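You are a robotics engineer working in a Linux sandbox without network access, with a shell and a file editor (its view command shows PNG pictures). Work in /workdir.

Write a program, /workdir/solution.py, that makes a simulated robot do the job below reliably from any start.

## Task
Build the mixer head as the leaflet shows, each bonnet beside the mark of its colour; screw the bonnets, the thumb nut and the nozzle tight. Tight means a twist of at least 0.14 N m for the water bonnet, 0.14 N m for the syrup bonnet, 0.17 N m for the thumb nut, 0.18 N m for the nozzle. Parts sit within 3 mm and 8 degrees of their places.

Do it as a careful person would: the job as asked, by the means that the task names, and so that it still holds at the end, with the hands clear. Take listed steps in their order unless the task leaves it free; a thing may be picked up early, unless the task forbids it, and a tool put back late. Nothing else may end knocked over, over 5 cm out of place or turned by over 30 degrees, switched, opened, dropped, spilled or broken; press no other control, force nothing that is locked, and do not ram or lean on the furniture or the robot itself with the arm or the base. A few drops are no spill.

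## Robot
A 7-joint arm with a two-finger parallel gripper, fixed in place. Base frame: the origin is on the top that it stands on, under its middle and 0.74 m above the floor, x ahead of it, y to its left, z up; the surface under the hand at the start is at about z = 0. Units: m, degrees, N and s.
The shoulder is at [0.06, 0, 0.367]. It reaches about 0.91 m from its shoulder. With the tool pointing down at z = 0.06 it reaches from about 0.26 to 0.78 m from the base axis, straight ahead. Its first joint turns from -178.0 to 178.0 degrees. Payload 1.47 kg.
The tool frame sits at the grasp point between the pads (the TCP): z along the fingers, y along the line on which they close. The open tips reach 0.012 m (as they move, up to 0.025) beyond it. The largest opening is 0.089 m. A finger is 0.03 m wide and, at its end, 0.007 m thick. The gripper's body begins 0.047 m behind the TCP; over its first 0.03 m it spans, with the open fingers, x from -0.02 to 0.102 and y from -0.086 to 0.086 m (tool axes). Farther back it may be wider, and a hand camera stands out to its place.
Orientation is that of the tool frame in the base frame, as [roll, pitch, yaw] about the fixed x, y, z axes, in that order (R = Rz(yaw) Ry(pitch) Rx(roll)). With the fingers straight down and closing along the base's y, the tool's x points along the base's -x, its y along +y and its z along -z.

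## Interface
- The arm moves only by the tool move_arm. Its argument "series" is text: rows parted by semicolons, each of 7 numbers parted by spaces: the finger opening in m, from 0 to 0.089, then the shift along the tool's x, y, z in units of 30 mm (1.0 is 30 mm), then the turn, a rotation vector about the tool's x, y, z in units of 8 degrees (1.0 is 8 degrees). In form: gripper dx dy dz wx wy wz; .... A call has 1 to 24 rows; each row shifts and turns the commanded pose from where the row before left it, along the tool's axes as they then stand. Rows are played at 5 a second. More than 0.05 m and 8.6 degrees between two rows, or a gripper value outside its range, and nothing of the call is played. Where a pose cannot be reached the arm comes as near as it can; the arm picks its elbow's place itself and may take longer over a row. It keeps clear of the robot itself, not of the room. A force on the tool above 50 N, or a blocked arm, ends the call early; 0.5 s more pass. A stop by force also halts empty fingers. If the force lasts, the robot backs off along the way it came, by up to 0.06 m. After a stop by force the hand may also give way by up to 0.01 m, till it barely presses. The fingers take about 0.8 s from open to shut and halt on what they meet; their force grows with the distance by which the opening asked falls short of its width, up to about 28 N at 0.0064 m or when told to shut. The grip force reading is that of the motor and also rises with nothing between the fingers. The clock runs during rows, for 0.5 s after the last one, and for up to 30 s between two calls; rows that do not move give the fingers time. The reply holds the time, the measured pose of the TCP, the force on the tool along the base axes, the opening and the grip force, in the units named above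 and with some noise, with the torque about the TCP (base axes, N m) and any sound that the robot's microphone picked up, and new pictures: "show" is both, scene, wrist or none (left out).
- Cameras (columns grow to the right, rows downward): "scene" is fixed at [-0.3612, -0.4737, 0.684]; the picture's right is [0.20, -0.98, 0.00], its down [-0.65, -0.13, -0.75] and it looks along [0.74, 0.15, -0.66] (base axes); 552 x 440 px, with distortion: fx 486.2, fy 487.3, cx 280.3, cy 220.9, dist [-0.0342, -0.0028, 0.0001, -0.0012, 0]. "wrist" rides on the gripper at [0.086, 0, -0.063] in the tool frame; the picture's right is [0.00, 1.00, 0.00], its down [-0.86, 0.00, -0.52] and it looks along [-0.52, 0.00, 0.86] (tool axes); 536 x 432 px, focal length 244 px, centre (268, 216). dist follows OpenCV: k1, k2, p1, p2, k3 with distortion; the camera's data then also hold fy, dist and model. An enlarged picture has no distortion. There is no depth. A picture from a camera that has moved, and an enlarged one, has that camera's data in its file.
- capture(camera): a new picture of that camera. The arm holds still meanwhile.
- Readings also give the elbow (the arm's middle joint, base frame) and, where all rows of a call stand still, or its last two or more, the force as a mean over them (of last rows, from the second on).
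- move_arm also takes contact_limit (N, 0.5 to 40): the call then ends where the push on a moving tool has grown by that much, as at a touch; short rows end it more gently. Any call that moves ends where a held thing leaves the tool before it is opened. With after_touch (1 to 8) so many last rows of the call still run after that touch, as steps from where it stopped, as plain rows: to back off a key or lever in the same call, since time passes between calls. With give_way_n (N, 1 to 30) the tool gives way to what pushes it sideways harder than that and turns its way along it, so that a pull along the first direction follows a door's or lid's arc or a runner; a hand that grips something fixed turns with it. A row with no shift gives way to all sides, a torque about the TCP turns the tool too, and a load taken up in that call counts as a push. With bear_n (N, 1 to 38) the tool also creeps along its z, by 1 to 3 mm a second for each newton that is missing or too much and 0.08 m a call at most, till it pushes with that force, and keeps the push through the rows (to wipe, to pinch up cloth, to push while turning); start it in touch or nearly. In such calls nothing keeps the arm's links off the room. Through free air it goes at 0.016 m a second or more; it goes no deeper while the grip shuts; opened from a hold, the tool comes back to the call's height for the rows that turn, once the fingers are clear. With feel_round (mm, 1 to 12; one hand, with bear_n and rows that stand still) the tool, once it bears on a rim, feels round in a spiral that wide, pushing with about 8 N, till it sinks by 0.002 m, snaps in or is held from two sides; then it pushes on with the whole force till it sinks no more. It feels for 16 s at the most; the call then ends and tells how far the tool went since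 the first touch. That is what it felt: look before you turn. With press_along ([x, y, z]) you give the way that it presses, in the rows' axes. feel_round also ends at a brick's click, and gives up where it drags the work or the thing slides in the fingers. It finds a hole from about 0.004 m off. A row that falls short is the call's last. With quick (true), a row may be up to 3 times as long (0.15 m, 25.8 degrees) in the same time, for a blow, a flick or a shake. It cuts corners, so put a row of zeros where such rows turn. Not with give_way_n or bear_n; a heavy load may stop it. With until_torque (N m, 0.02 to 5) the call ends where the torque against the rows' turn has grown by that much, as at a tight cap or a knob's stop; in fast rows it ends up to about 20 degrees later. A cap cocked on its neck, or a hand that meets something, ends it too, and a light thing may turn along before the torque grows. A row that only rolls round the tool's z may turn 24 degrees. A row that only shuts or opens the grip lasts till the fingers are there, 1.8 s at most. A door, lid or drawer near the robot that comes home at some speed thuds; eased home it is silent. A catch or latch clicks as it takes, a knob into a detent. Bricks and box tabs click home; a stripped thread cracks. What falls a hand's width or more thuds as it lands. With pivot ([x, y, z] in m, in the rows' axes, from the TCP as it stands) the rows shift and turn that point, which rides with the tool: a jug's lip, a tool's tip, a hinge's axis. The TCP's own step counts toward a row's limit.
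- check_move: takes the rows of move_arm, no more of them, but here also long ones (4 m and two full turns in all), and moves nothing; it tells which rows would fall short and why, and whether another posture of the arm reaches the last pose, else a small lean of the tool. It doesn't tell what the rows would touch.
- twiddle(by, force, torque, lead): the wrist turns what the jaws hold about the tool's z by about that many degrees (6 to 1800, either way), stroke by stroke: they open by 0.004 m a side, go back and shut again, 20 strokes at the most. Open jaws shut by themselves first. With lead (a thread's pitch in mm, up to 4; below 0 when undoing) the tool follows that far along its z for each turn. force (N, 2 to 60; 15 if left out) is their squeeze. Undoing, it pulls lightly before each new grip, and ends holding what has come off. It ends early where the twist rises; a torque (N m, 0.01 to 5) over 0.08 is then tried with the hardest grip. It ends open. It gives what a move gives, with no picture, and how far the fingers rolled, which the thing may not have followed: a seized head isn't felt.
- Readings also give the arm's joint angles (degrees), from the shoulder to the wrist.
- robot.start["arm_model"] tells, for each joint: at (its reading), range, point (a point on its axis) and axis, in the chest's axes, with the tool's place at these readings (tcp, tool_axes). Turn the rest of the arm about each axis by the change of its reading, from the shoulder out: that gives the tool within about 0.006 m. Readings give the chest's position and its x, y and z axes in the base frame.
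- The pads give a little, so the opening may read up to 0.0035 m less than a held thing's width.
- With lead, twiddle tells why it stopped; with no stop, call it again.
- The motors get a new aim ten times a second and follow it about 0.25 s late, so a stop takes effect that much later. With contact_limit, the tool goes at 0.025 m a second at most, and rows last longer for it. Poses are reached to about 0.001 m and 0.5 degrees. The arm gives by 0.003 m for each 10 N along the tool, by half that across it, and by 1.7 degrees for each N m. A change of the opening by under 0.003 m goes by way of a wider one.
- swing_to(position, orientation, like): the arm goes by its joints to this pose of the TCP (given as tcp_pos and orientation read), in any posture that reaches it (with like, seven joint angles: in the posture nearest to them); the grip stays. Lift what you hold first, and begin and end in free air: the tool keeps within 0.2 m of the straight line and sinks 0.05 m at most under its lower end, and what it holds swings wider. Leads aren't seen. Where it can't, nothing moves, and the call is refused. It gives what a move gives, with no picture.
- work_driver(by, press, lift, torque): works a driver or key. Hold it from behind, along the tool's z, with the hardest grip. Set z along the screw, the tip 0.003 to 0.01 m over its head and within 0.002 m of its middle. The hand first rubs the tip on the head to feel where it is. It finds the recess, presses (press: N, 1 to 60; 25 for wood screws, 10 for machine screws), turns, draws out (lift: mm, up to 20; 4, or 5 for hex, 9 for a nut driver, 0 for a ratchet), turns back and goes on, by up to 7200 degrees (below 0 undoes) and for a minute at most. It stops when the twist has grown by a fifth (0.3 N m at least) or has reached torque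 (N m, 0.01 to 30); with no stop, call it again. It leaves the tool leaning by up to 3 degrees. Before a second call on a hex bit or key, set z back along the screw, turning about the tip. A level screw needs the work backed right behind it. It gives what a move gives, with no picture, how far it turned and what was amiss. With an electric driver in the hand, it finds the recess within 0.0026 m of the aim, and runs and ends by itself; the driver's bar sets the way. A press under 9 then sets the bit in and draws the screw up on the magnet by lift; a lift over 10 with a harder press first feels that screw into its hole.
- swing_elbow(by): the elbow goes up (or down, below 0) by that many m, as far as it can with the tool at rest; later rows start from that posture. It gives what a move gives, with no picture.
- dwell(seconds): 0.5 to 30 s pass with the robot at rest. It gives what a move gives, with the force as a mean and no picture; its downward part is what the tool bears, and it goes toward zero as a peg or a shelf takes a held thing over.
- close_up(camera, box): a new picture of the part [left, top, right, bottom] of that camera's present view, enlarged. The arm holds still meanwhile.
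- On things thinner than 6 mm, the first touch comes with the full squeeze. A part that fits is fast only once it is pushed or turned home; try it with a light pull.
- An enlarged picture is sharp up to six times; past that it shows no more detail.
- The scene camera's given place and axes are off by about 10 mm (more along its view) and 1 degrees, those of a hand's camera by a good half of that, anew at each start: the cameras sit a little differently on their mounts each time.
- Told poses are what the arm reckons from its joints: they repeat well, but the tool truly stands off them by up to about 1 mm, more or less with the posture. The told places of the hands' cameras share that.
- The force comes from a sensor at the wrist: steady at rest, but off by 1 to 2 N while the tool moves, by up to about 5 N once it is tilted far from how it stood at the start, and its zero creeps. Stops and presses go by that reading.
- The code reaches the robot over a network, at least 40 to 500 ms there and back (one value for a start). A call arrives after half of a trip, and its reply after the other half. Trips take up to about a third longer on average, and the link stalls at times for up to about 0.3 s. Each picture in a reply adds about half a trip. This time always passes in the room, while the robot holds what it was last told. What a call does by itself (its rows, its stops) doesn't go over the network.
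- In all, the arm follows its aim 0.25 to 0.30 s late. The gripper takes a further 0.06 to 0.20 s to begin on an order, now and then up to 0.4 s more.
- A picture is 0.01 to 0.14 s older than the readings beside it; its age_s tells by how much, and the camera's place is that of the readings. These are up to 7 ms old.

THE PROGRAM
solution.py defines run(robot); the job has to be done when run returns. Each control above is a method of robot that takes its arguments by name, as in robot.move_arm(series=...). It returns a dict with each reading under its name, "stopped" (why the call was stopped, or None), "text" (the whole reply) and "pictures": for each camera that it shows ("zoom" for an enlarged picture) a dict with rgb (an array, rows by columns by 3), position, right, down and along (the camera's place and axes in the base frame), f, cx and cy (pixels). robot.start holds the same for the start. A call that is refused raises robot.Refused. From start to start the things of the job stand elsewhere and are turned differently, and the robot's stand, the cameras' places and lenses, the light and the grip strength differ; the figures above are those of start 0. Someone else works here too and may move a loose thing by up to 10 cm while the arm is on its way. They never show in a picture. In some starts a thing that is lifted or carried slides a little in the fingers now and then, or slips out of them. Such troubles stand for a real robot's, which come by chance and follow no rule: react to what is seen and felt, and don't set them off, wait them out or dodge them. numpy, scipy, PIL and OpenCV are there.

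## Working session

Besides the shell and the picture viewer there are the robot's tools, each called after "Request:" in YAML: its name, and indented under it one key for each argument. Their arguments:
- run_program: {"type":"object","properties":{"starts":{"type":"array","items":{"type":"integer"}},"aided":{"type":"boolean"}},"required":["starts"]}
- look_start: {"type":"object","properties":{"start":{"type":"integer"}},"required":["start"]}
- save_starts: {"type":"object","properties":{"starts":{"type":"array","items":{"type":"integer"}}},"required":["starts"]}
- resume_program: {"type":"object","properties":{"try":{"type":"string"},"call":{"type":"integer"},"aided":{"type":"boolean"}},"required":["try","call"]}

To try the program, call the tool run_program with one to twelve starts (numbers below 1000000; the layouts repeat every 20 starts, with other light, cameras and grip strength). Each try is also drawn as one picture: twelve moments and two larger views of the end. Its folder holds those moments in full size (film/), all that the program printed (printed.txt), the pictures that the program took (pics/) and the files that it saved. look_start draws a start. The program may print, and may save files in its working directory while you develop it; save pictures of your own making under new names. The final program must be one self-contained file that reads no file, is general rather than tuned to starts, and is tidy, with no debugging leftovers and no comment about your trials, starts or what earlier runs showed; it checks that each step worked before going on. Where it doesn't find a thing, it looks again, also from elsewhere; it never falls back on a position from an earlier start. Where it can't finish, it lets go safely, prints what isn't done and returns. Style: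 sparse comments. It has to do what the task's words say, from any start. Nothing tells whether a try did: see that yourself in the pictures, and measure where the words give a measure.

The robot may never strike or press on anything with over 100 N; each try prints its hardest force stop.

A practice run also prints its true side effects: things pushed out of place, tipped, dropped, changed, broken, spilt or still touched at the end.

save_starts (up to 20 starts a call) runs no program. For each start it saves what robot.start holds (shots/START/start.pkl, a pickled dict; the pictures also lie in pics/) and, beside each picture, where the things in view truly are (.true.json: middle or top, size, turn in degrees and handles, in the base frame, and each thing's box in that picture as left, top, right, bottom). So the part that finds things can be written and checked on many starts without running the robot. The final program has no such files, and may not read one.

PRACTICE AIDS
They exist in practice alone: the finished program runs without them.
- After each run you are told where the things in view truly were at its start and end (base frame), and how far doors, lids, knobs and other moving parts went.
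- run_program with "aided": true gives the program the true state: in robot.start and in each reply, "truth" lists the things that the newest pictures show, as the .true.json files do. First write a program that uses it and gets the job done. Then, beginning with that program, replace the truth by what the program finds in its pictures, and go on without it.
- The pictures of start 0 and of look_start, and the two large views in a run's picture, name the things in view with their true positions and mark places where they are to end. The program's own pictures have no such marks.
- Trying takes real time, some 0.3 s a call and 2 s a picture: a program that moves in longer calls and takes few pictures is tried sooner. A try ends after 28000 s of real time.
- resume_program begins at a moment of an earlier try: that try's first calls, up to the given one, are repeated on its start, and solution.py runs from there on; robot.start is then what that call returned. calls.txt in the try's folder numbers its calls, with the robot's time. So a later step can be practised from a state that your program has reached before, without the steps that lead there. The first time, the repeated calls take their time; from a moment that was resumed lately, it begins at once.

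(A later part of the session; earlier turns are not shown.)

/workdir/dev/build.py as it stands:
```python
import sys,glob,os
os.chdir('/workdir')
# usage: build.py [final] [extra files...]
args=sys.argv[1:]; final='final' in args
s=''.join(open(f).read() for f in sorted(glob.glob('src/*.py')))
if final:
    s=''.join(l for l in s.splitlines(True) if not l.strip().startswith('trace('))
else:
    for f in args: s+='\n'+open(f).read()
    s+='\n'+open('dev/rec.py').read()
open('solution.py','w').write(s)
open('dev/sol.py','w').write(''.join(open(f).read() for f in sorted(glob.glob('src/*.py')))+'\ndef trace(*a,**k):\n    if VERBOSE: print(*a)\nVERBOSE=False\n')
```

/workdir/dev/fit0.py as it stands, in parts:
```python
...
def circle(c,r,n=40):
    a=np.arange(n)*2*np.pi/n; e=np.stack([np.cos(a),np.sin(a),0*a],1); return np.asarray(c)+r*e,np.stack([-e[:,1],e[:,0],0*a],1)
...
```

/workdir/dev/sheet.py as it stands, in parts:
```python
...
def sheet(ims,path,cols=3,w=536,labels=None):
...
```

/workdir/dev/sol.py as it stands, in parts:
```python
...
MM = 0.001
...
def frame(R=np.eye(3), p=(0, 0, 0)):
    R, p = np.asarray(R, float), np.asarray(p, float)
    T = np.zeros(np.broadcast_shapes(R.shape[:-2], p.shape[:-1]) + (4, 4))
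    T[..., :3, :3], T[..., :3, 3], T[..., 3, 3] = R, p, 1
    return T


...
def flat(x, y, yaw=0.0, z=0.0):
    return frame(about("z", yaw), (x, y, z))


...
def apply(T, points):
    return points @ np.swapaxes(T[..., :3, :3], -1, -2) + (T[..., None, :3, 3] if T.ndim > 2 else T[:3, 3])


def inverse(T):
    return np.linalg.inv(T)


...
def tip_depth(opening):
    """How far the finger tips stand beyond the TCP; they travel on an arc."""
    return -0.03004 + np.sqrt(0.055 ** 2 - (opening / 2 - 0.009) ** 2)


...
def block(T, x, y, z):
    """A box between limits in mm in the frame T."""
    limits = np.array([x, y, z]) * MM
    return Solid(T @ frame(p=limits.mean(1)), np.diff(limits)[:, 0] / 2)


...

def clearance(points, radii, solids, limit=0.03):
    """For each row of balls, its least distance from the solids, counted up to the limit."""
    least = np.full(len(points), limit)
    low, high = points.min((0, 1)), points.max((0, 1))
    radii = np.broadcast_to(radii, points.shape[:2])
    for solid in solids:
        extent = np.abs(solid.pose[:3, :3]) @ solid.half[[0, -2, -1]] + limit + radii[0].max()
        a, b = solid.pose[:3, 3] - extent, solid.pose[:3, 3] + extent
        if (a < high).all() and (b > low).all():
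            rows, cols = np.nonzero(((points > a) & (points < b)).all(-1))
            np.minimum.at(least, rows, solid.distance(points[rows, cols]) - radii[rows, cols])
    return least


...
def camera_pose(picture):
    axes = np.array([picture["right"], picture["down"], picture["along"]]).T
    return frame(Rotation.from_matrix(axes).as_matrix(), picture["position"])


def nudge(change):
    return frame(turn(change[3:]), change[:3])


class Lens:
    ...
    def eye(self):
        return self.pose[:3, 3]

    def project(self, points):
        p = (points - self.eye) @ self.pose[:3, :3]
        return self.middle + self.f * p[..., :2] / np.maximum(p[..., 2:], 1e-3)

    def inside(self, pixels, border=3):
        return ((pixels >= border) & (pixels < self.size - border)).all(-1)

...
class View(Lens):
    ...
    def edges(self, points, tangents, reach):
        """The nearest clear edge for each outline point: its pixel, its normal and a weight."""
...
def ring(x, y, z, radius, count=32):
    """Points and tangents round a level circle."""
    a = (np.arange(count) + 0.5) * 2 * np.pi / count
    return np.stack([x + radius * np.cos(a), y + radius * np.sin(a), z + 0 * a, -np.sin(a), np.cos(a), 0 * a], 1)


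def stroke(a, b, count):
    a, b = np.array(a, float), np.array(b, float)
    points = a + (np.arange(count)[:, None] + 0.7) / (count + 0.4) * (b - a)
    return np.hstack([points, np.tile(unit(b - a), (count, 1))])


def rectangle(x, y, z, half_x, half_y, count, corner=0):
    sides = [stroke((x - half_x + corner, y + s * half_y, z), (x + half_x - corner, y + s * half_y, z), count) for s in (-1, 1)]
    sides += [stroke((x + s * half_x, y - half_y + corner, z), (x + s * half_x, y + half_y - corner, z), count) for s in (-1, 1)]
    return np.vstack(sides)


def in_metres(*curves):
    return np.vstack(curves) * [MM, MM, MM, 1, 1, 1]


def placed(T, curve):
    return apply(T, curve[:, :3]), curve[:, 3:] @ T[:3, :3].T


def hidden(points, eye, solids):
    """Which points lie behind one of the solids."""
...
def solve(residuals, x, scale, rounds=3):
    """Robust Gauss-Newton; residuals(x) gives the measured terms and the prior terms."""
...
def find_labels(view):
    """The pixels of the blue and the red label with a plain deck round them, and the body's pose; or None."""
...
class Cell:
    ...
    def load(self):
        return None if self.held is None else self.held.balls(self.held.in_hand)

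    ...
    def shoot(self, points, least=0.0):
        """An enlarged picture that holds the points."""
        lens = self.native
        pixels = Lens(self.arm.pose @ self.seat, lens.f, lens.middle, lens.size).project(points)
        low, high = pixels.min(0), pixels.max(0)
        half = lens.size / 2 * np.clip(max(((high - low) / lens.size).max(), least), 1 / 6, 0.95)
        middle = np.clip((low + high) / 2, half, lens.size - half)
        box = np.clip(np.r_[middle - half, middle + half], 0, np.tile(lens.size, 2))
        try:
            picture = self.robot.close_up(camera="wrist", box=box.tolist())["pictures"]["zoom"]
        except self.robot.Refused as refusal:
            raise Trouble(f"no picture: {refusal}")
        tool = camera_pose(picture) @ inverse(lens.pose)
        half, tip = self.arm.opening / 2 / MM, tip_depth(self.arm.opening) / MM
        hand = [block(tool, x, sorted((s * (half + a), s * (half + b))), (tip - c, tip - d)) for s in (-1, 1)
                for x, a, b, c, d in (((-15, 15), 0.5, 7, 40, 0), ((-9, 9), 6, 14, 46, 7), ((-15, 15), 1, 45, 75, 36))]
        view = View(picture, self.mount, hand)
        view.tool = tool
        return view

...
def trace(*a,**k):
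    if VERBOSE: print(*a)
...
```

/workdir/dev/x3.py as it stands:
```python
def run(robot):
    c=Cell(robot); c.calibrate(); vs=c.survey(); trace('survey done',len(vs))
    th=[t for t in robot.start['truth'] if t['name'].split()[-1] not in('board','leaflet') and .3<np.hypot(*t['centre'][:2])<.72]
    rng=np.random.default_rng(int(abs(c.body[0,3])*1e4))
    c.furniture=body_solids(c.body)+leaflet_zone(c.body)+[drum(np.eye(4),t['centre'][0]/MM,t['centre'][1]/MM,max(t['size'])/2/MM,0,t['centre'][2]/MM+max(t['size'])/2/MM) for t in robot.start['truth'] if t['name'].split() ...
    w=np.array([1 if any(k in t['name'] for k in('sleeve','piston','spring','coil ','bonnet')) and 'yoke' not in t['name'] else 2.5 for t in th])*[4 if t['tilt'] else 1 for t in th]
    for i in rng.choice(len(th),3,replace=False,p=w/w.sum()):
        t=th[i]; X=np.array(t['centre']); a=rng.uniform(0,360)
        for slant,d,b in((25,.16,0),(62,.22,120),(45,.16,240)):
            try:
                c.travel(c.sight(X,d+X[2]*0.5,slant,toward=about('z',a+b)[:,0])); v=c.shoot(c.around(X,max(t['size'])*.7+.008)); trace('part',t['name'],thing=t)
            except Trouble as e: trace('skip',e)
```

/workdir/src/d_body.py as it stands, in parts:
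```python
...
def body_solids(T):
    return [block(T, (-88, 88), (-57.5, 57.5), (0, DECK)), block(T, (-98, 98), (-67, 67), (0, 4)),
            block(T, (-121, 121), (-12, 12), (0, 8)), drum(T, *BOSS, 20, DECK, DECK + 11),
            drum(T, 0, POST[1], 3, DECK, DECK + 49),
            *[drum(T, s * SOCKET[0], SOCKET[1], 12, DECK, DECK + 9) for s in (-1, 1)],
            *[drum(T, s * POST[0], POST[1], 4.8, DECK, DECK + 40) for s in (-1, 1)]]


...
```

Request:
run_program:
  starts: [3,6,7,9,10,14,17,19]
  aided: true

```text
start 3: the program ran to its end; ended at 22 s after 14 calls; force stops 0; side effects: none; picture: runs/007_start3/film.png
truly, at the start (base frame, m): ceramic sleeve middle [0.422, -0.31, 0.017], turned 59.0 degrees; flow piston middle [0.323, -0.446, 0.022], turned 50.0 degrees; spring middle [0.085, -0.573, 0.01], turned -125.0 degrees; solenoid coil middle [0.424, -0.204, 0.015], turned -145.0 degrees; ceramic sleeve middle [0.213, -0.42, 0.017], turned -32.0 degrees; flow piston middle [0.369, -0.226, 0.022], turned 101.0 degrees; spring middle [0.085, -0.325, 0.01], turned -151.0 degrees; solenoid coil middle [0.12, -0.181, 0.015], turned -116.0 degrees; coil yoke middle [0.321, 0.054, 0.022], turned 90.0 degrees; nozzle seal middle [0.314, -0.059, 0.023], turned 90.0 degrees; diffuser middle [0.204, 0.008, 0.025], turned 90.0 degrees; water bonnet middle [0.195, -0.729, 0.029], turned 22.0 degrees; syrup bonnet middle [0.131, -0.57, 0.029], turned -97.0 degrees; thumb nut middle [0.414, 0.029, 0.008], turned -113.0 degrees; nozzle middle [0.344, -0.318, 0.038], turned -103.0 degrees; mixer head leaflet middle [-0.081, -0.363, 0.133], turned 90.0 degrees
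truly, at the end (base frame, m): ceramic sleeve middle [0.422, -0.31, 0.017], turned 59.0 degrees; flow piston middle [0.323, -0.446, 0.022], turned 50.0 degrees; spring middle [0.085, -0.573, 0.01], turned -125.0 degrees; solenoid coil middle [0.424, -0.204, 0.015], turned -145.0 degrees; ceramic sleeve middle [0.213, -0.42, 0.017], turned -32.0 degrees; flow piston middle [0.369, -0.226, 0.022], turned 101.0 degrees; spring middle [0.085, -0.325, 0.01], turned -151.0 degrees; solenoid coil middle [0.12, -0.181, 0.015], turned -116.0 degrees; coil yoke middle [0.321, 0.054, 0.022], turned 90.0 degrees; nozzle seal middle [0.314, -0.059, 0.023], turned 90.0 degrees; diffuser middle [0.204, 0.008, 0.025], turned 90.0 degrees; water bonnet middle [0.195, -0.729, 0.029], turned 22.0 degrees; syrup bonnet middle [0.131, -0.57, 0.029], turned -97.0 degrees; thumb nut middle [0.414, 0.029, 0.008], turned -113.0 degrees; nozzle middle [0.344, -0.318, 0.038], turned -103.0 degrees; nozzle parts board middle [0.259, 0.008, 0.01], turned 90.0 degrees
Traceback (most recent call last):
  File "solution.py", line 677, in run
    try: _run(_Rec(robot))
         ~~~~^^^^^^^^^^^^^
  File "solution.py", line 642, in run
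    c=Cell(robot); c.calibrate(); vs=c.survey(); trace('survey done',len(vs))
                   ~~~~~~~~~~~^^
  File "solution.py", line 622, in calibrate
    raise Trouble("the valve body could not be measured")
<run_path>.Trouble: the valve body could not be measured

real 17 cpu 0 pics 7

start 6: the program ran to its end; ended at 68 s after 51 calls; force stops 0; side effects: none; picture: runs/007_start6/film.png
truly, at the start (base frame, m): ceramic sleeve middle [0.362, 0.133, 0.017], turned 138.0 degrees; flow piston middle [0.244, 0.189, 0.022], turned 27.0 degrees; spring middle [0.62, 0.181, 0.01], turned -135.0 degrees; solenoid coil middle [0.884, 0.075, 0.027], turned 8.0 degrees; ceramic sleeve middle [0.448, 0.241, 0.017], turned -62.0 degrees; flow piston middle [0.204, -0.118, 0.022], turned 100.0 degrees; spring middle [0.565, -0.075, 0.01], turned -126.0 degrees; solenoid coil middle [0.482, -0.087, 0.015], turned -55.0 degrees; coil yoke middle [0.862, 0.014, 0.022], turned 8.0 degrees; nozzle seal middle [0.749, 0.005, 0.023], turned 8.0 degrees; diffuser middle [0.513, 0.173, 0.021], turned -7.0 degrees; water bonnet middle [0.362, -0.065, 0.029], turned 167.0 degrees; syrup bonnet middle [0.353, 0.085, 0.023], turned -136.0 degrees; thumb nut middle [0.547, -0.045, 0.012], turned -26.0 degrees; nozzle middle [0.734, 0.109, 0.047], turned 98.0 degrees; regulator parts board middle [0.23, 0.025, 0.006], turned 0.0 degrees
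truly, at the end (base frame, m): ceramic sleeve middle [0.362, 0.133, 0.017], turned 138.0 degrees; flow piston middle [0.244, 0.189, 0.022], turned 27.0 degrees; spring middle [0.62, 0.181, 0.01], turned -135.0 degrees; solenoid coil middle [0.884, 0.075, 0.027], turned 8.0 degrees; ceramic sleeve middle [0.448, 0.241, 0.017], turned -62.0 degrees; flow piston middle [0.204, -0.118, 0.022], turned 100.0 degrees; spring middle [0.565, -0.075, 0.01], turned -126.0 degrees; solenoid coil middle [0.482, -0.087, 0.015], turned -55.0 degrees; coil yoke middle [0.862, 0.014, 0.022], turned 8.0 degrees; nozzle seal middle [0.749, 0.005, 0.023], turned 8.0 degrees; diffuser middle [0.513, 0.173, 0.021], turned -7.0 degrees; water bonnet middle [0.362, -0.065, 0.029], turned 167.0 degrees; syrup bonnet middle [0.353, 0.085, 0.023], turned -136.0 degrees; thumb nut middle [0.547, -0.045, 0.012], turned -26.0 degrees; nozzle middle [0.734, 0.109, 0.047], turned 98.0 degrees; mixer head leaflet middle [0.413, 0.372, 0.133], turned 1.0 degrees
real 58 cpu 1 pics 23

start 7: the program ran to its end; ended at 62 s after 50 calls; force stops 0; side effects: none; picture: runs/007_start7/film.png
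truly, at the start (base frame, m): ceramic sleeve middle [0.101, -0.196, 0.017], turned 110.0 degrees; flow piston middle [0.527, -0.353, 0.022], turned 109.0 degrees; spring middle [0.445, -0.376, 0.01], turned -127.0 degrees; solenoid coil middle [0.868, -0.213, 0.027], turned -5.0 degrees; ceramic sleeve middle [0.444, -0.089, 0.017], turned -133.0 degrees; flow piston middle [0.306, -0.366, 0.022], turned 10.0 degrees; spring middle [0.184, -0.336, 0.01], turned -158.0 degrees; solenoid coil middle [0.537, -0.107, 0.015], turned 112.0 degrees; coil yoke middle [0.833, -0.267, 0.022], turned -5.0 degrees; nozzle seal middle [0.721, -0.251, 0.023], turned -5.0 degrees; diffuser middle [0.607, -0.343, 0.021], turned 103.0 degrees; water bonnet middle [0.162, -0.071, 0.017], turned 56.0 degrees; syrup bonnet middle [0.29, -0.147, 0.041], turned -55.0 degrees; thumb nut middle [0.873, -0.148, 0.02], turned 85.0 degrees; nozzle middle [0.452, -0.293, 0.038], turned 114.0 degrees; regulator parts board middle [0.294, -0.195, 0.006], turned 1.0 degrees
truly, at the end (base frame, m): ceramic sleeve middle [0.101, -0.196, 0.017], turned 110.0 degrees; flow piston middle [0.527, -0.353, 0.022], turned 109.0 degrees; spring middle [0.445, -0.376, 0.01], turned -127.0 degrees; solenoid coil middle [0.868, -0.213, 0.027], turned -5.0 degrees; ceramic sleeve middle [0.444, -0.089, 0.017], turned -133.0 degrees; flow piston middle [0.306, -0.366, 0.022], turned 10.0 degrees; spring middle [0.184, -0.336, 0.01], turned -158.0 degrees; solenoid coil middle [0.537, -0.107, 0.015], turned 112.0 degrees; coil yoke middle [0.833, -0.267, 0.022], turned -5.0 degrees; nozzle seal middle [0.721, -0.251, 0.023], turned -5.0 degrees; diffuser middle [0.607, -0.343, 0.021], turned 103.0 degrees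; thumb nut middle [0.873, -0.148, 0.02], turned 85.0 degrees; nozzle middle [0.452, -0.293, 0.038], turned 114.0 degrees; nozzle parts board middle [0.793, -0.202, 0.01], turned -5.0 degrees; regulator parts board middle [0.294, -0.195, 0.006], turned 1.0 degrees; mixer head leaflet middle [0.683, 0.088, 0.133], turned -15.0 degrees
real 55 cpu 1 pics 24

start 9: the program ran to its end; ended at 79 s after 49 calls; force stops 0; side effects: none; picture: runs/007_start9/film.png
truly, at the start (base frame, m): ceramic sleeve middle [0.037, -0.316, 0.017], turned -43.0 degrees; flow piston middle [0.149, -0.033, 0.022], turned 39.0 degrees; spring middle [0.536, -0.33, 0.01], turned -57.0 degrees; solenoid coil middle [0.834, -0.122, 0.027], turned 11.0 degrees; ceramic sleeve middle [0.46, -0.051, 0.017], turned -93.0 degrees; flow piston middle [0.417, -0.082, 0.022], turned -155.0 degrees; spring middle [0.286, -0.37, 0.01], turned 16.0 degrees; solenoid coil middle [0.504, -0.119, 0.015], turned 86.0 degrees; coil yoke middle [0.815, -0.183, 0.022], turned 11.0 degrees; nozzle seal middle [0.702, -0.197, 0.023], turned 11.0 degrees; diffuser middle [0.591, -0.268, 0.021], turned -127.0 degrees; water bonnet middle [0.318, -0.323, 0.017], turned 103.0 degrees; syrup bonnet middle [0.311, -0.16, 0.017], turned 25.0 degrees; thumb nut middle [0.822, -0.058, 0.02], turned 101.0 degrees; nozzle middle [0.712, -0.38, 0.035], turned 51.0 degrees; regulator parts board middle [0.18, -0.225, 0.006], turned 0.0 degrees
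truly, at the end (base frame, m): ceramic sleeve middle [0.037, -0.316, 0.017], turned -43.0 degrees; flow piston middle [0.149, -0.033, 0.022], turned 39.0 degrees; spring middle [0.536, -0.33, 0.01], turned -57.0 degrees; solenoid coil middle [0.834, -0.122, 0.027], turned 11.0 degrees; ceramic sleeve middle [0.46, -0.051, 0.017], turned -93.0 degrees; flow piston middle [0.417, -0.082, 0.022], turned -155.0 degrees; spring middle [0.286, -0.37, 0.01], turned 16.0 degrees; solenoid coil middle [0.504, -0.119, 0.015], turned 86.0 degrees; coil yoke middle [0.815, -0.183, 0.022], turned 11.0 degrees; nozzle seal middle [0.702, -0.197, 0.023], turned 11.0 degrees; diffuser middle [0.591, -0.268, 0.021], turned -127.0 degrees; water bonnet middle [0.318, -0.323, 0.017], turned 103.0 degrees; syrup bonnet middle [0.311, -0.16, 0.017], turned 25.0 degrees; thumb nut middle [0.822, -0.058, 0.02], turned 101.0 degrees; nozzle middle [0.712, -0.38, 0.035], turned 51.0 degrees; regulator parts board middle [0.18, -0.225, 0.006], turned 0.0 degrees
real 63 cpu 1 pics 23

start 10: the program ran to its end; ended at 76 s after 54 calls; force stops 0; side effects: none; picture: runs/007_start10/film.png
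truly, at the start (base frame, m): ceramic sleeve middle [0.438, -0.443, 0.009], turned -44.0 degrees; flow piston middle [0.419, -0.547, 0.022], turned -109.0 degrees; spring middle [0.253, -0.618, 0.01], turned -26.0 degrees; solenoid coil middle [0.371, -0.255, 0.015], turned 71.0 degrees; ceramic sleeve middle [0.479, -0.463, 0.017], turned -162.0 degrees; flow piston middle [0.22, -0.557, 0.022], turned -147.0 degrees; spring middle [0.253, -0.536, 0.01], turned 51.0 degrees; solenoid coil middle [0.064, -0.266, 0.027], turned 132.0 degrees; coil yoke middle [0.087, -0.206, 0.022], turned 132.0 degrees; nozzle seal middle [0.157, -0.295, 0.023], turned 132.0 degrees; diffuser middle [0.256, -0.261, 0.021], turned -25.0 degrees; water bonnet middle [0.58, -0.666, 0.041], turned -120.0 degrees; syrup bonnet middle [0.361, -0.654, 0.029], turned -51.0 degrees; thumb nut middle [-0.024, -0.265, 0.02], turned -138.0 degrees; nozzle middle [0.079, -0.365, 0.047], turned -138.0 degrees; mixer head leaflet middle [0.03, -0.65, 0.133], turned 138.0 degrees
truly, at the end (base frame, m): ceramic sleeve middle [0.438, -0.443, 0.009], turned -44.0 degrees; flow piston middle [0.419, -0.547, 0.022], turned -109.0 degrees; spring middle [0.253, -0.618, 0.01], turned -26.0 degrees; solenoid coil middle [0.371, -0.255, 0.015], turned 71.0 degrees; ceramic sleeve middle [0.479, -0.463, 0.017], turned -162.0 degrees; flow piston middle [0.22, -0.557, 0.022], turned -147.0 degrees; spring middle [0.253, -0.536, 0.01], turned 51.0 degrees; solenoid coil middle [0.064, -0.266, 0.027], turned 132.0 degrees; coil yoke middle [0.087, -0.206, 0.022], turned 132.0 degrees; nozzle seal middle [0.157, -0.295, 0.023], turned 132.0 degrees; diffuser middle [0.256, -0.261, 0.021], turned -25.0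 degrees; water bonnet middle [0.58, -0.666, 0.041], turned -120.0 degrees; syrup bonnet middle [0.361, -0.654, 0.029], turned -51.0 degrees; thumb nut middle [-0.024, -0.265, 0.02], turned -138.0 degrees; nozzle middle [0.079, -0.365, 0.047], turned -138.0 degrees; nozzle parts board middle [0.071, -0.281, 0.01], turned 132.0 degrees
real 64 cpu 1 pics 23

start 14: the program ran to its end; ended at 71 s after 48 calls; force stops 0; side effects: none; picture: runs/007_start14/film.png
truly, at the start (base frame, m): ceramic sleeve middle [0.613, 0.263, 0.017], turned -27.0 degrees; flow piston middle [0.85, 0.265, 0.022], turned 14.0 degrees; spring middle [0.689, 0.027, 0.01], turned 10.0 degrees; solenoid coil middle [0.327, 0.277, 0.015], turned 133.0 degrees; ceramic sleeve middle [0.689, 0.241, 0.017], turned -66.0 degrees; flow piston middle [0.584, 0.014, 0.022], turned 167.0 degrees; spring middle [0.755, -0.082, 0.01], turned 115.0 degrees; solenoid coil middle [0.525, -0.032, 0.015], turned 65.0 degrees; coil yoke middle [0.261, 0.117, 0.022], turned 163.0 degrees; nozzle seal middle [0.367, 0.078, 0.023], turned 163.0 degrees; diffuser middle [0.27, -0.008, 0.025], turned 163.0 degrees; water bonnet middle [0.736, -0.014, 0.016], turned -177.0 degrees; syrup bonnet middle [0.703, -0.035, 0.029], turned -171.0 degrees; thumb nut middle [0.197, 0.009, 0.02], turned -107.0 degrees; nozzle middle [0.506, 0.22, 0.035], turned -175.0 degrees; mixer head leaflet middle [0.53, -0.246, 0.133], turned 176.0 degrees
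truly, at the end (base frame, m): ceramic sleeve middle [0.613, 0.263, 0.017], turned -27.0 degrees; flow piston middle [0.85, 0.265, 0.022], turned 14.0 degrees; spring middle [0.689, 0.027, 0.01], turned 10.0 degrees; solenoid coil middle [0.327, 0.277, 0.015], turned 133.0 degrees; ceramic sleeve middle [0.689, 0.241, 0.017], turned -66.0 degrees; flow piston middle [0.584, 0.014, 0.022], turned 167.0 degrees; spring middle [0.755, -0.082, 0.01], turned 115.0 degrees; solenoid coil middle [0.525, -0.032, 0.015], turned 65.0 degrees; coil yoke middle [0.261, 0.117, 0.022], turned 163.0 degrees; nozzle seal middle [0.367, 0.078, 0.023], turned 163.0 degrees; diffuser middle [0.27, -0.008, 0.025], turned 163.0 degrees; water bonnet middle [0.736, -0.014, 0.016], turned -177.0 degrees; syrup bonnet middle [0.703, -0.035, 0.029], turned -171.0 degrees; thumb nut middle [0.197, 0.009, 0.02], turned -107.0 degrees; nozzle middle [0.506, 0.22, 0.035], turned -175.0 degrees; regulator parts board middle [0.82, 0.125, 0.006], turned 180.0 degrees
real 59 cpu 1 pics 23

start 17: the program ran to its end; ended at 67 s after 45 calls; force stops 0; side effects: none; picture: runs/007_start17/film.png
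truly, at the start (base frame, m): ceramic sleeve middle [0.748, 0.464, 0.017], turned 24.0 degrees; flow piston middle [0.578, 0.28, 0.007], turned 81.0 degrees; spring middle [0.43, 0.458, 0.01], turned -142.0 degrees; solenoid coil middle [0.066, 0.314, 0.027], turned 156.0 degrees; ceramic sleeve middle [0.526, 0.402, 0.017], turned 120.0 degrees; flow piston middle [0.588, 0.471, 0.022], turned 83.0 degrees; spring middle [0.618, 0.407, 0.01], turned -133.0 degrees; solenoid coil middle [0.25, 0.485, 0.015], turned 134.0 degrees; coil yoke middle [0.117, 0.354, 0.022], turned 156.0 degrees; nozzle seal middle [0.217, 0.302, 0.023], turned 156.0 degrees; diffuser middle [0.349, 0.142, 0.021], turned -12.0 degrees; water bonnet middle [0.7, 0.162, 0.041], turned 154.0 degrees; syrup bonnet middle [0.591, 0.232, 0.017], turned 93.0 degrees; thumb nut middle [0.355, 0.452, 0.008], turned -91.0 degrees; nozzle middle [0.495, 0.17, 0.035], turned -33.0 degrees; nozzle parts board middle [0.133, 0.279, 0.01], turned 156.0 degrees
truly, at the end (base frame, m): ceramic sleeve middle [0.748, 0.464, 0.017], turned 24.0 degrees; flow piston middle [0.578, 0.28, 0.007], turned 81.0 degrees; spring middle [0.43, 0.458, 0.01], turned -142.0 degrees; solenoid coil middle [0.066, 0.314, 0.027], turned 156.0 degrees; ceramic sleeve middle [0.526, 0.402, 0.017], turned 120.0 degrees; flow piston middle [0.588, 0.471, 0.022], turned 83.0 degrees; spring middle [0.618, 0.407, 0.01], turned -133.0 degrees; solenoid coil middle [0.25, 0.485, 0.015], turned 134.0 degrees; coil yoke middle [0.117, 0.354, 0.022], turned 156.0 degrees; nozzle seal middle [0.217, 0.302, 0.023], turned 156.0 degrees; diffuser middle [0.349, 0.142, 0.021], turned -12.0 degrees; water bonnet middle [0.7, 0.162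, 0.041], turned 154.0 degrees; syrup bonnet middle [0.591, 0.232, 0.017], turned 93.0 degrees; thumb nut middle [0.355, 0.452, 0.008], turned -91.0 degrees; nozzle middle [0.495, 0.17, 0.035], turned -33.0 degrees; nozzle parts board middle [0.133, 0.279, 0.01], turned 156.0 degrees
real 57 cpu 1 pics 22

start 19: the program ran to its end; ended at 54 s after 48 calls; force stops 0; side effects: none; picture: runs/007_start19/film.png
truly, at the start (base frame, m): ceramic sleeve middle [0.674, -0.033, 0.017], turned 76.0 degrees; flow piston middle [0.592, 0.193, 0.022], turned 128.0 degrees; spring middle [0.665, 0.075, 0.007], turned 21.0 degrees; solenoid coil middle [0.237, 0.079, 0.027], turned -179.0 degrees; ceramic sleeve middle [0.665, 0.234, 0.017], turned 145.0 degrees; flow piston middle [0.585, -0.027, 0.022], turned 145.0 degrees; spring middle [0.498, 0.259, 0.01], turned 146.0 degrees; solenoid coil middle [0.435, 0.26, 0.015], turned -109.0 degrees; coil yoke middle [0.265, 0.137, 0.022], turned -179.0 degrees; nozzle seal middle [0.378, 0.133, 0.023], turned -179.0 degrees; diffuser middle [0.525, -0.02, 0.021], turned -80.0 degrees; water bonnet middle [0.811, 0.252, 0.029], turned 161.0 degrees; syrup bonnet middle [0.763, 0.086, 0.041], turned -177.0 degrees; thumb nut middle [0.262, 0.27, 0.008], turned 169.0 degrees; nozzle middle [0.381, 0.028, 0.047], turned -89.0 degrees; nozzle parts board middle [0.312, 0.076, 0.01], turned -179.0 degrees
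truly, at the end (base frame, m): ceramic sleeve middle [0.674, -0.033, 0.017], turned 76.0 degrees; flow piston middle [0.592, 0.193, 0.022], turned 128.0 degrees; spring middle [0.665, 0.075, 0.007], turned 21.0 degrees; solenoid coil middle [0.237, 0.079, 0.027], turned -179.0 degrees; ceramic sleeve middle [0.665, 0.234, 0.017], turned 145.0 degrees; flow piston middle [0.585, -0.027, 0.022], turned 145.0 degrees; spring middle [0.498, 0.259, 0.01], turned 146.0 degrees; solenoid coil middle [0.435, 0.26, 0.015], turned -109.0 degrees; coil yoke middle [0.265, 0.137, 0.022], turned -179.0 degrees; nozzle seal middle [0.378, 0.133, 0.023], turned -179.0 degrees; diffuser middle [0.525, -0.02, 0.021], turned -80.0 degrees; water bonnet middle [0.811, 0.252, 0.029], turned 161.0 degrees; syrup bonnet middle [0.763, 0.086, 0.041], turned -177.0 degrees; thumb nut middle [0.262, 0.27, 0.008], turned 169.0 degrees; nozzle middle [0.381, 0.028, 0.047], turned -89.0 degrees; nozzle parts board middle [0.312, 0.076, 0.01], turned -179.0 degrees
real 49 cpu 1 pics 23
```

```bash
cd /workdir
grep -h "calib\|survey\|skip\|stop" runs/007_*/trace.txt; ls runs/007_start3/pics | head -20 | tr '\n' ' '
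cat > dev/load.py <<'E'
import pickle,cv2,numpy as np,glob,json
from sol import *
from sheet import sheet
np.set_printoptions(precision=2,suppress=True,linewidth=220)
class Run:
    def __init__(s,name):
        s.dir=f'/workdir/runs/{name}'; s.log=pickle.load(open(s.dir+'/log.pkl','rb')); s.start=s.log[0][1]
        s.data=[l for l in s.log if l[0]=='data']; s.meta={}; op=s.start['opening']; s.state={}
        st=s.start
        for l in s.log:
            if l[0]=='call':
                if 'opening' in l[3]: st=l[3]
                if l[4]: s.meta[l[5]]=list(l[4].items())[0]; s.state[l[5]]=st
        c=[d for d in s.data if d[1]=='calibrated']
        if c: s.mount,s.body,s.ncal=c[-1][2]['mount'],c[-1][2]['body'],c[-1][3]
        else: s.mount=np.eye(4)
        j=json.load(open(s.dir+'/pics/000_wrist.json')); p0={k:np.array(v) if isinstance(v,list) else v for k,v in j.items()}
        T=frame(Rotation.from_euler('xyz',s.start['orientation'],degrees=True).as_matrix(),s.start['tcp_pos']); s.seat0=inverse(T)@camera_pose(p0)
    def picture(s,i):
        cam,p=s.meta[i]; p=dict(p); p['rgb']=cv2.imread(f'{s.dir}/pics/{i:03d}_{cam}.png')[:,:,::-1].copy(); return p
    def view(s,i):
        p=s.picture(i); tool=camera_pose(p)@inverse(s.seat0); v=View(p,s.mount,finger_solids(tool,s.state[i]['opening'])); v.tool=tool; return v
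def dots(v,pts,scale=1,col=(0,255,0),im=None):
    if im is None: im=cv2.resize(v.rgb,None,fx=scale,fy=scale,interpolation=cv2.INTER_CUBIC)
    for u in v.project(pts):
        q=((u+.5)*scale-.5).round().astype(int); cv2.circle(im,(int(q[0]),int(q[1])),1,col,-1)
    return im
E
python3 - <<'E'
s=open('/workdir/src/h_cell.py').read()
a=s.index("        half, tip = self.arm.opening / 2 / MM"); b=s.index("        view.tool = tool")
s=s[:a]+"        view = View(picture, self.mount, finger_solids(tool, self.arm.opening))\n"+s[b:]
open('/workdir/src/h_cell.py','w').write(s)
s=open('/workdir/src/a_base.py').read()
s=s.replace("def clearance(",'''def finger_solids(tool, opening):
    half, tip = opening / 2 / MM, tip_depth(opening) / MM
    pieces = ((15, 0.5, 7, 40, 0), (9, 6, 14, 46, 7), (15, 1, 45, 75, 36))
    return [block(tool, (-x, x), sorted((s * (half + a), s * (half + b))), (tip - c, tip - d))
            for s in (-1, 1) for x, a, b, c, d in pieces]


def clearance(''')
open('/workdir/src/a_base.py','w').write(s)
E
python3 dev/build.py dev/x3.py; cd dev; python3 - <<'E'
from load import *
r=Run('007_start3'); vs=[r.view(i) for i in range(1,8)]
print([find_labels(v) is not None for v in vs])
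r2=Run('007_start7')
sheet([v.rgb for v in vs[:5]]+[r2.view(i).rgb for i in range(r2.ncal+1,r2.ncal+11)],'../tmp/a.png',5,380)
E
```

```text
[8 p4 12s] calibrated [ 1.11 -3.57  5.97] [ 322.91 -455.42] 135.69 0.28
[31 p14 40s] survey done 10
[9 p4 14s] calibrated [-3.66  1.18 13.06] [549.11 104.78] -179.86 0.29
[29 p14 37s] survey done 10
[8 p4 11s] calibrated [-3.52  2.23 20.28] [448.41 304.75] -179.94 0.23
[11 p5 17s]    stop: the arm was blocked (upper arm on something outside); the commanded pose is now the measured one
[11 p5 17s] survey stopped on the way: the arm was blocked (upper arm on something outside); the commanded pose is now the measured one
[27 p13 36s] survey done 9
[8 p4 10s] calibrated [-2.18 -1.5  14.94] [550.51 105.78] 179.81 0.24
[28 p14 27s] survey done 10
    c=Cell(robot); c.calibrate(); vs=c.survey(); trace('survey done',len(vs))
  File "solution.py", line 622, in calibrate
[8 p4 12s] calibrated [-3.77 -5.85 10.87] [499.02  44.78] 0.04 0.19
[28 p14 33s] survey done 10
[10 p5 13s] calibrated [-5.91 -5.82 17.93] [ 551.01 -204.71] 0.30 0.26
[30 p15 34s] survey done 10
[8 p4 12s] calibrated [ 3.35 -1.51 10.85] [ 451.13 -206.32] -0.26 0.26
[28 p14 39s] survey done 10
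000_scene.json 000_scene.png 000_wrist.json 000_wrist.png 002_zoom.json 002_zoom.png 004_zoom.json 004_zoom.png 007_zoom.json 007_zoom.png 009_zoom.json 009_zoom.png 012_zoom.json 012_zoom.png 014_zoom.json 014_zoom.png 017_zoom.json 017_zoom.png [ WARN:0@0.220] global loadsave.cpp:275 findDecoder imread_('/workdir/runs/007_start3/pics/001_zoom.png'): can't open/read file: check file path/integrity
Traceback (most recent call last):
  File "<stdin>", line 2, in <module>
  File "/workdir/dev/load.py", line 22, in view
    p=s.picture(i); tool=camera_pose(p)@inverse(s.seat0); v=View(p,s.mount,finger_solids(tool,s.state[i]['opening'])); v.tool=tool; return v
  File "/workdir/dev/load.py", line 20, in picture
    cam,p=s.meta[i]; p=dict(p); p['rgb']=cv2.imread(f'{s.dir}/pics/{i:03d}_{cam}.png')[:,:,::-1].copy(); return p
                                         ~~~~~~~~~~~~~~~~~~~~~~~~~~~~~~~~~~~~~~~~~~~~~^^^^^^^^^^
TypeError: 'NoneType' object is not subscriptable
```

View /workdir/tmp/a.png

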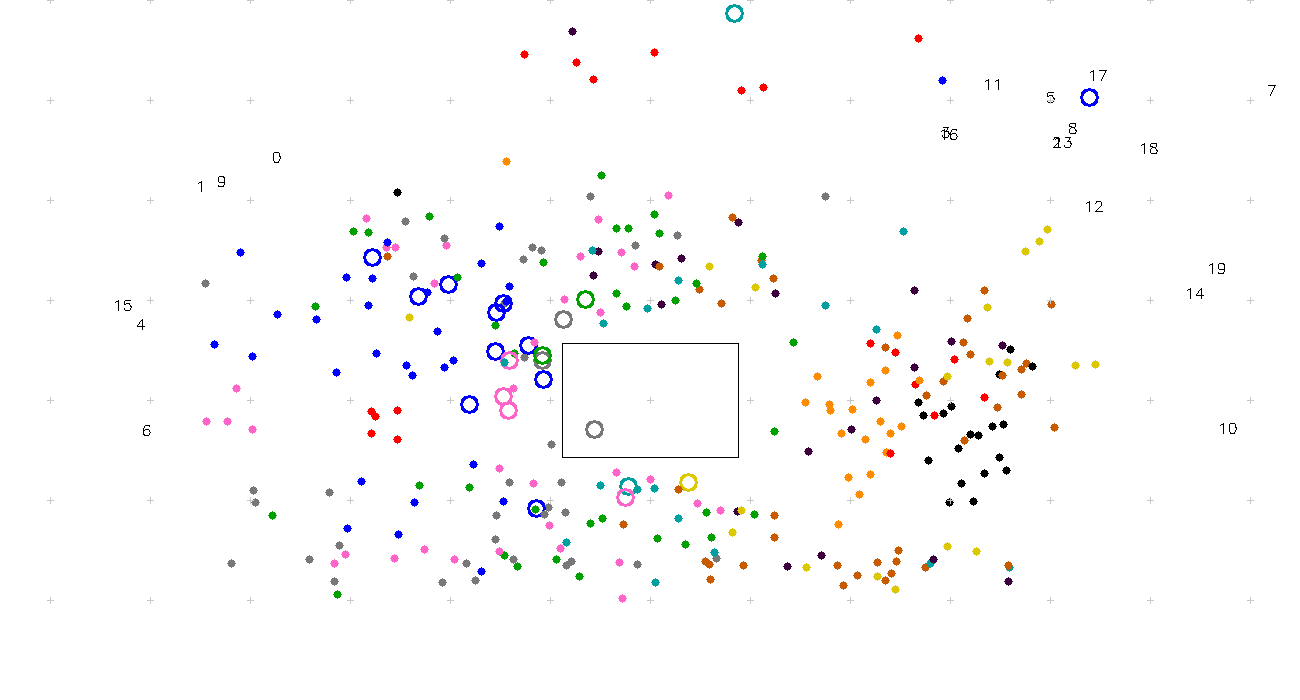

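```bash
cd /workdir/dev; python3 - <<'E'
s=open('load.py').read()
s=s.replace("cv2.imread(f'{s.dir}/pics/{i:03d}_{cam}.png')","cv2.imread(s.files[i-1])").replace("        st=s.start\n","        st=s.start; s.files=[f for f in sorted(glob.glob(s.dir+'/pics/*.png'),key=lambda f:int(f.split('/')[-1].split('_')[0])) if not f.split('/')[-1].startswith('000_')]\n")
open('load.py','w').write(s)
E
python3 - <<'E'
from load import *
r=Run('007_start3'); vs=[r.view(i) for i in range(1,8)]
print([find_labels(v) is not None for v in vs])
r2=Run('007_start7')
sheet([v.rgb for v in vs[:5]]+[r2.view(i).rgb for i in range(r2.ncal+1,r2.ncal+11)],'../tmp/a.png',5,380)
r=Run('007_start17')
for l in r.log:
    if l[0]=='call' and l[1]=='swing_to':
        print(np.array(l[2]['like']).round(),l[3]['joint angles'],np.array(l[3]['elbow']),apply(inverse(r.body),np.array(l[3]['elbow'])),l[3]['time_s'])
        if l[3]['stopped']: print(l[3]['text'][-330:]); break
E
```

```text
[False, False, False, False, False, False, False]
[  33.   16.    0.  108.   13.   67. -133.] [31.5, 15.8, 1.1, 107.4, 12.9, 66.9, -133.6] [0.17 0.07 0.64] [0.28 0.24 0.64] 1.7
[ 41.  17.   0. 116.  -0.  47. -39.] [41.7, 17.3, -0.9, 115.3, 0.2, 47.7, -39.5] [0.16 0.09 0.63] [0.29 0.21 0.63] 4.9
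[ 29.  28.   0. 103.  13.  60.  41.] [28.8, 28.0, 0.0, 103.2, 13.2, 59.1, 41.2] [0.22 0.09 0.6 ] [0.23 0.22 0.6 ] 7.8
[ 36.   8.   0. 126.   0.  46. 136.] [39.1, 8.2, -3.3, 126.2, 0.8, 45.6, 135.2] [0.13 0.06 0.65] [0.31 0.25 0.65] 11.2
[ 91. -17.   0. 145. -12.  39.  39.] [87.3, -17.0, 3.5, 145.2, -10.7, 39.3, 38.3] [ 0.05 -0.04  0.66] [0.39 0.34 0.66] 14.5
[ 98. -50.   0. 162. -10.  80. 141.] [91.2, -37.0, 3.7, 155.4, -8.7, 63.0, 98.7] [ 0.06 -0.14  0.63] [0.39 0.44 0.63] 17.1
upper arm leant on something, up to 50 N
chest position: [0.0001, 0.0001, 0.3669]
chest axes: [[1.0, 0.0, -0.0001], [0.0, 1.0, -0.0002], [0.0001, 0.0002, 1.0]]
hardest press of base, trunk or arm so far: 48 N
stops so far: 1
stopped: the arm was blocked (upper arm on something outside); the commanded pose is now the measured one
```

View /workdir/tmp/a.png

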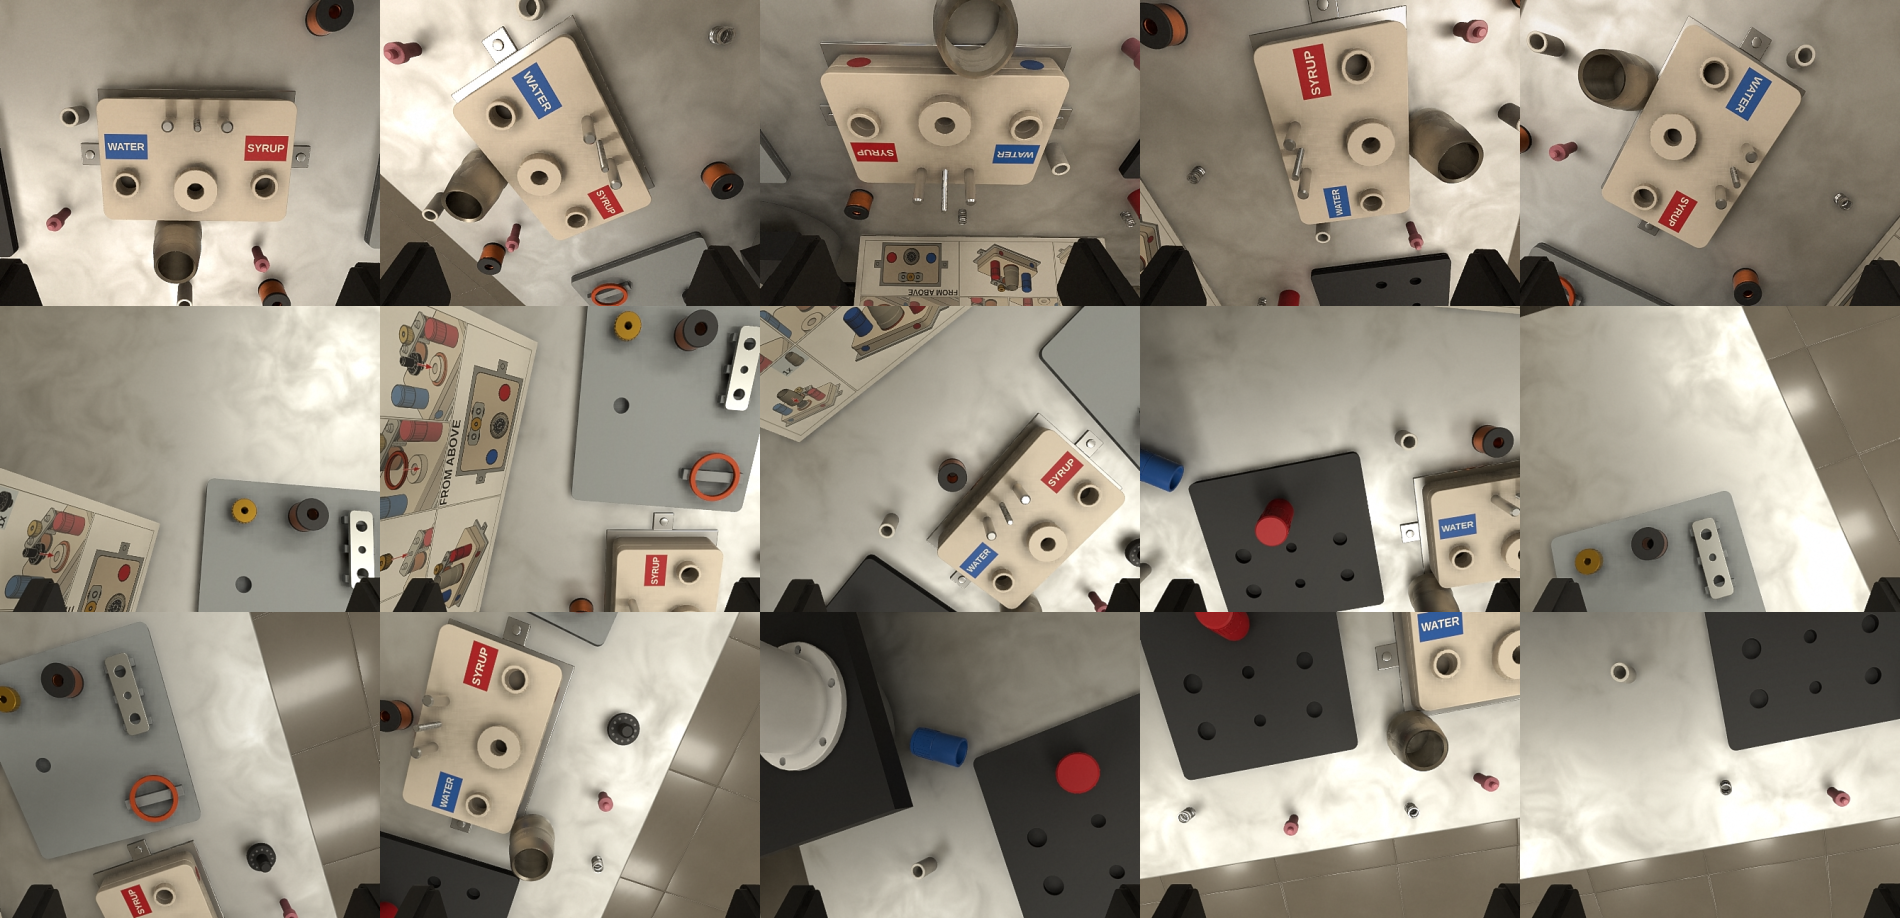

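```bash
cd /workdir/dev
cat > bodycal2.py <<'E'
from load import *
G=dict(H=40,lx=63,ly=15,lw=19,lh=11.35,sx=63,sy=-19,sh=9,sri=9.1,by=-23,bh=11,bro=19.8,bri=7.55,W=87.5,D=57,px=23,py=38.5,pr=4.7,sr=2.8,ph=39,sth=48,sro=11.6,fw=98,fd=67,fh=4)
K=list(G)
def sides(c,r,z0,z1,eye,n=8):
    d=eye[:2]-c; D=np.linalg.norm(d); a=np.arctan2(d[1],d[0]); b=np.arccos(min(1,r/D))
    return [stroke([c[0]+r*np.cos(a+s*b),c[1]+r*np.sin(a+s*b),z0],[c[0]+r*np.cos(a+s*b),c[1]+r*np.sin(a+s*b),z1],n) for s in(1,-1)]
def model(g,eye,st):
    g=dict(zip(K,g)); H=g['H']
    L=[rectangle(s*g['lx'],g['ly'],H,g['lw'],g['lh'],12) for s in(-1,1)]+[ring(s*g['sx'],g['sy'],H+g['sh'],g['sri']) for s in(-1,1)]+[ring(0,g['by'],H+g['bh'],g['bri']),ring(0,g['by'],H+g['bh'],g['bro'])]
    if st:
        L+=[rectangle(0,0,H-.7,g['W'],g['D'],8,14)]+[ring(s*g['sx'],g['sy'],H+g['sh']-.3,g['sro'],12) for s in(-1,1)]
        for s in(-1,1): L+=sides(np.array([s*g['px'],g['py']]),g['pr'],H+8,H+34,eye)+[ring(s*g['px'],g['py'],H+g['ph'],3.4,12)]
        L+=sides(np.array([0,g['py']]),g['sr'],H+8,H+44,eye)+[ring(0,g['py'],H+g['sth'],2.0,10)]
        if st>1: L+=[rectangle(0,0,g['fh'],g['fw'],g['fd'],6,5)]
    return in_metres(*L)
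names=sys.argv[1:] if (sys:=__import__('sys')) and len(sys.argv)>1 else ['007_start%d'%s for s in(6,7,9,10,14,17,19)]
runs=[Run(n) for n in names]; g=np.array([G[k] for k in K],float); ng=len(g); X=np.zeros((len(runs),9))
V=[]
for r in runs:
    vs=[r.view(i) for i in range(1,r.ncal+11)]
    V.append([v for v in vs if v.inside(v.project(apply(r.body,BODY_EDGES[:,:3]))).mean()>.45])
print([len(v) for v in V])
def setup(r,x,v): v.pose=v.told@r.mount@nudge(x[:6]); return r.body@flat(x[6],x[7],np.degrees(x[8]))
for st,reach in((0,8),(0,6),(0,6),(0,4),(0,3),(1,4),(1,4),(1,3),(2,5),(2,3),(1,2),(1,2)):
    N=ng+9*len(runs); A=np.zeros((N,N)); b=np.zeros(N); allr=[]
    for k,r in enumerate(runs):
        for v in V[k]:
            T=setup(r,X[k],v); eye=apply(inverse(T),v.eye)/MM
            P,Tn=placed(T,model(g,eye,st)); u,n,w=v.edges(P,Tn,reach)
            if st>1: w=w*~hidden(P,v.eye,body_solids(T)[:1])
            def f(z):
                T=setup(r,z[ng:],v); return ((v.project(apply(T,model(z[:ng],eye,st)[:,:3]))-u)*n).sum(1)*w
            z=np.r_[g,X[k]]; r0=f(z); J=np.array([(f(z+d)-r0)/1e-6 for d in np.eye(len(z))*1e-6]).T
            W=1/(1+(r0/(reach*.25))**2); idx=np.r_[np.arange(ng),ng+9*k+np.arange(9)]
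            A[np.ix_(idx,idx)]+=J.T@(J*W[:,None]); b[idx]+=J.T@(r0*W); allr.append(r0[w>.5])
    A+=np.diag(np.r_[np.full(ng,.05),np.tile([1e3]*9,len(runs))]); s=-np.linalg.solve(A,b); g+=s[:ng]; X+=s[ng:].reshape(-1,9)
print('med',np.median(abs(np.concatenate(allr))),{k:round(float(a),2) for k,a in zip(K,g)})
out={}
for k,r in enumerate(runs):
    M=r.mount@nudge(X[k,:6]); print(names[k],M[:3,3]/MM,Rotation.from_matrix(M[:3,:3]).as_rotvec(degrees=True)); out[names[k]]=(M,setup(r,X[k],V[k][0]))
pickle.dump(out,open('../tmp/cal2.pkl','wb'))
v=V[0][2]; T=setup(runs[0],X[0],v); v2=V[0][1]; setup(runs[0],X[0],v2)
sheet([dots(w,apply(T,model(g,apply(inverse(T),w.eye)/MM,2)[:,:3]),2) for w in (v,v2)],'../tmp/a.png',2,950)
E
time python3 bodycal2.py
```

```text
[7, 7, 7, 8, 6, 6, 8]
med 0.25480292734202903 {'H': 40.44, 'lx': 66.02, 'ly': 15.72, 'lw': 19.91, 'lh': 11.88, 'sx': 65.96, 'sy': -20.01, 'sh': 9.4, 'sri': 9.49, 'by': -24.02, 'bh': 11.31, 'bro': 20.75, 'bri': 7.88, 'W': 86.12, 'D': 59.79, 'px': 23.89, 'py': 39.67, 'pr': 4.76, 'sr': 2.33, 'ph': 38.8, 'sth': 48.91, 'sro': 12.33, 'fw': 98.82, 'fd': 67.08, 'fh': 4.11}
007_start6 [-4.78 -5.14 -1.46] [-0.31 -0.41  0.02]
007_start7 [-5.35 -4.11  5.13] [0.51 0.12 0.3 ]
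007_start9 [ 2.49  0.57 -1.49] [ 0.67  0.66 -0.32]
007_start10 [ 2.25 -2.57 -6.46] [ 0.7   0.21 -0.69]
007_start14 [-3.66  1.63  1.15] [0.14 0.03 0.56]
007_start17 [-4.15  4.09  8.26] [0.15 0.12 0.14]
007_start19 [-2.03 -0.25  2.98] [0.03 0.38 0.22]
real	0m13.136s
user	0m12.745s
sys	0m0.185s
```

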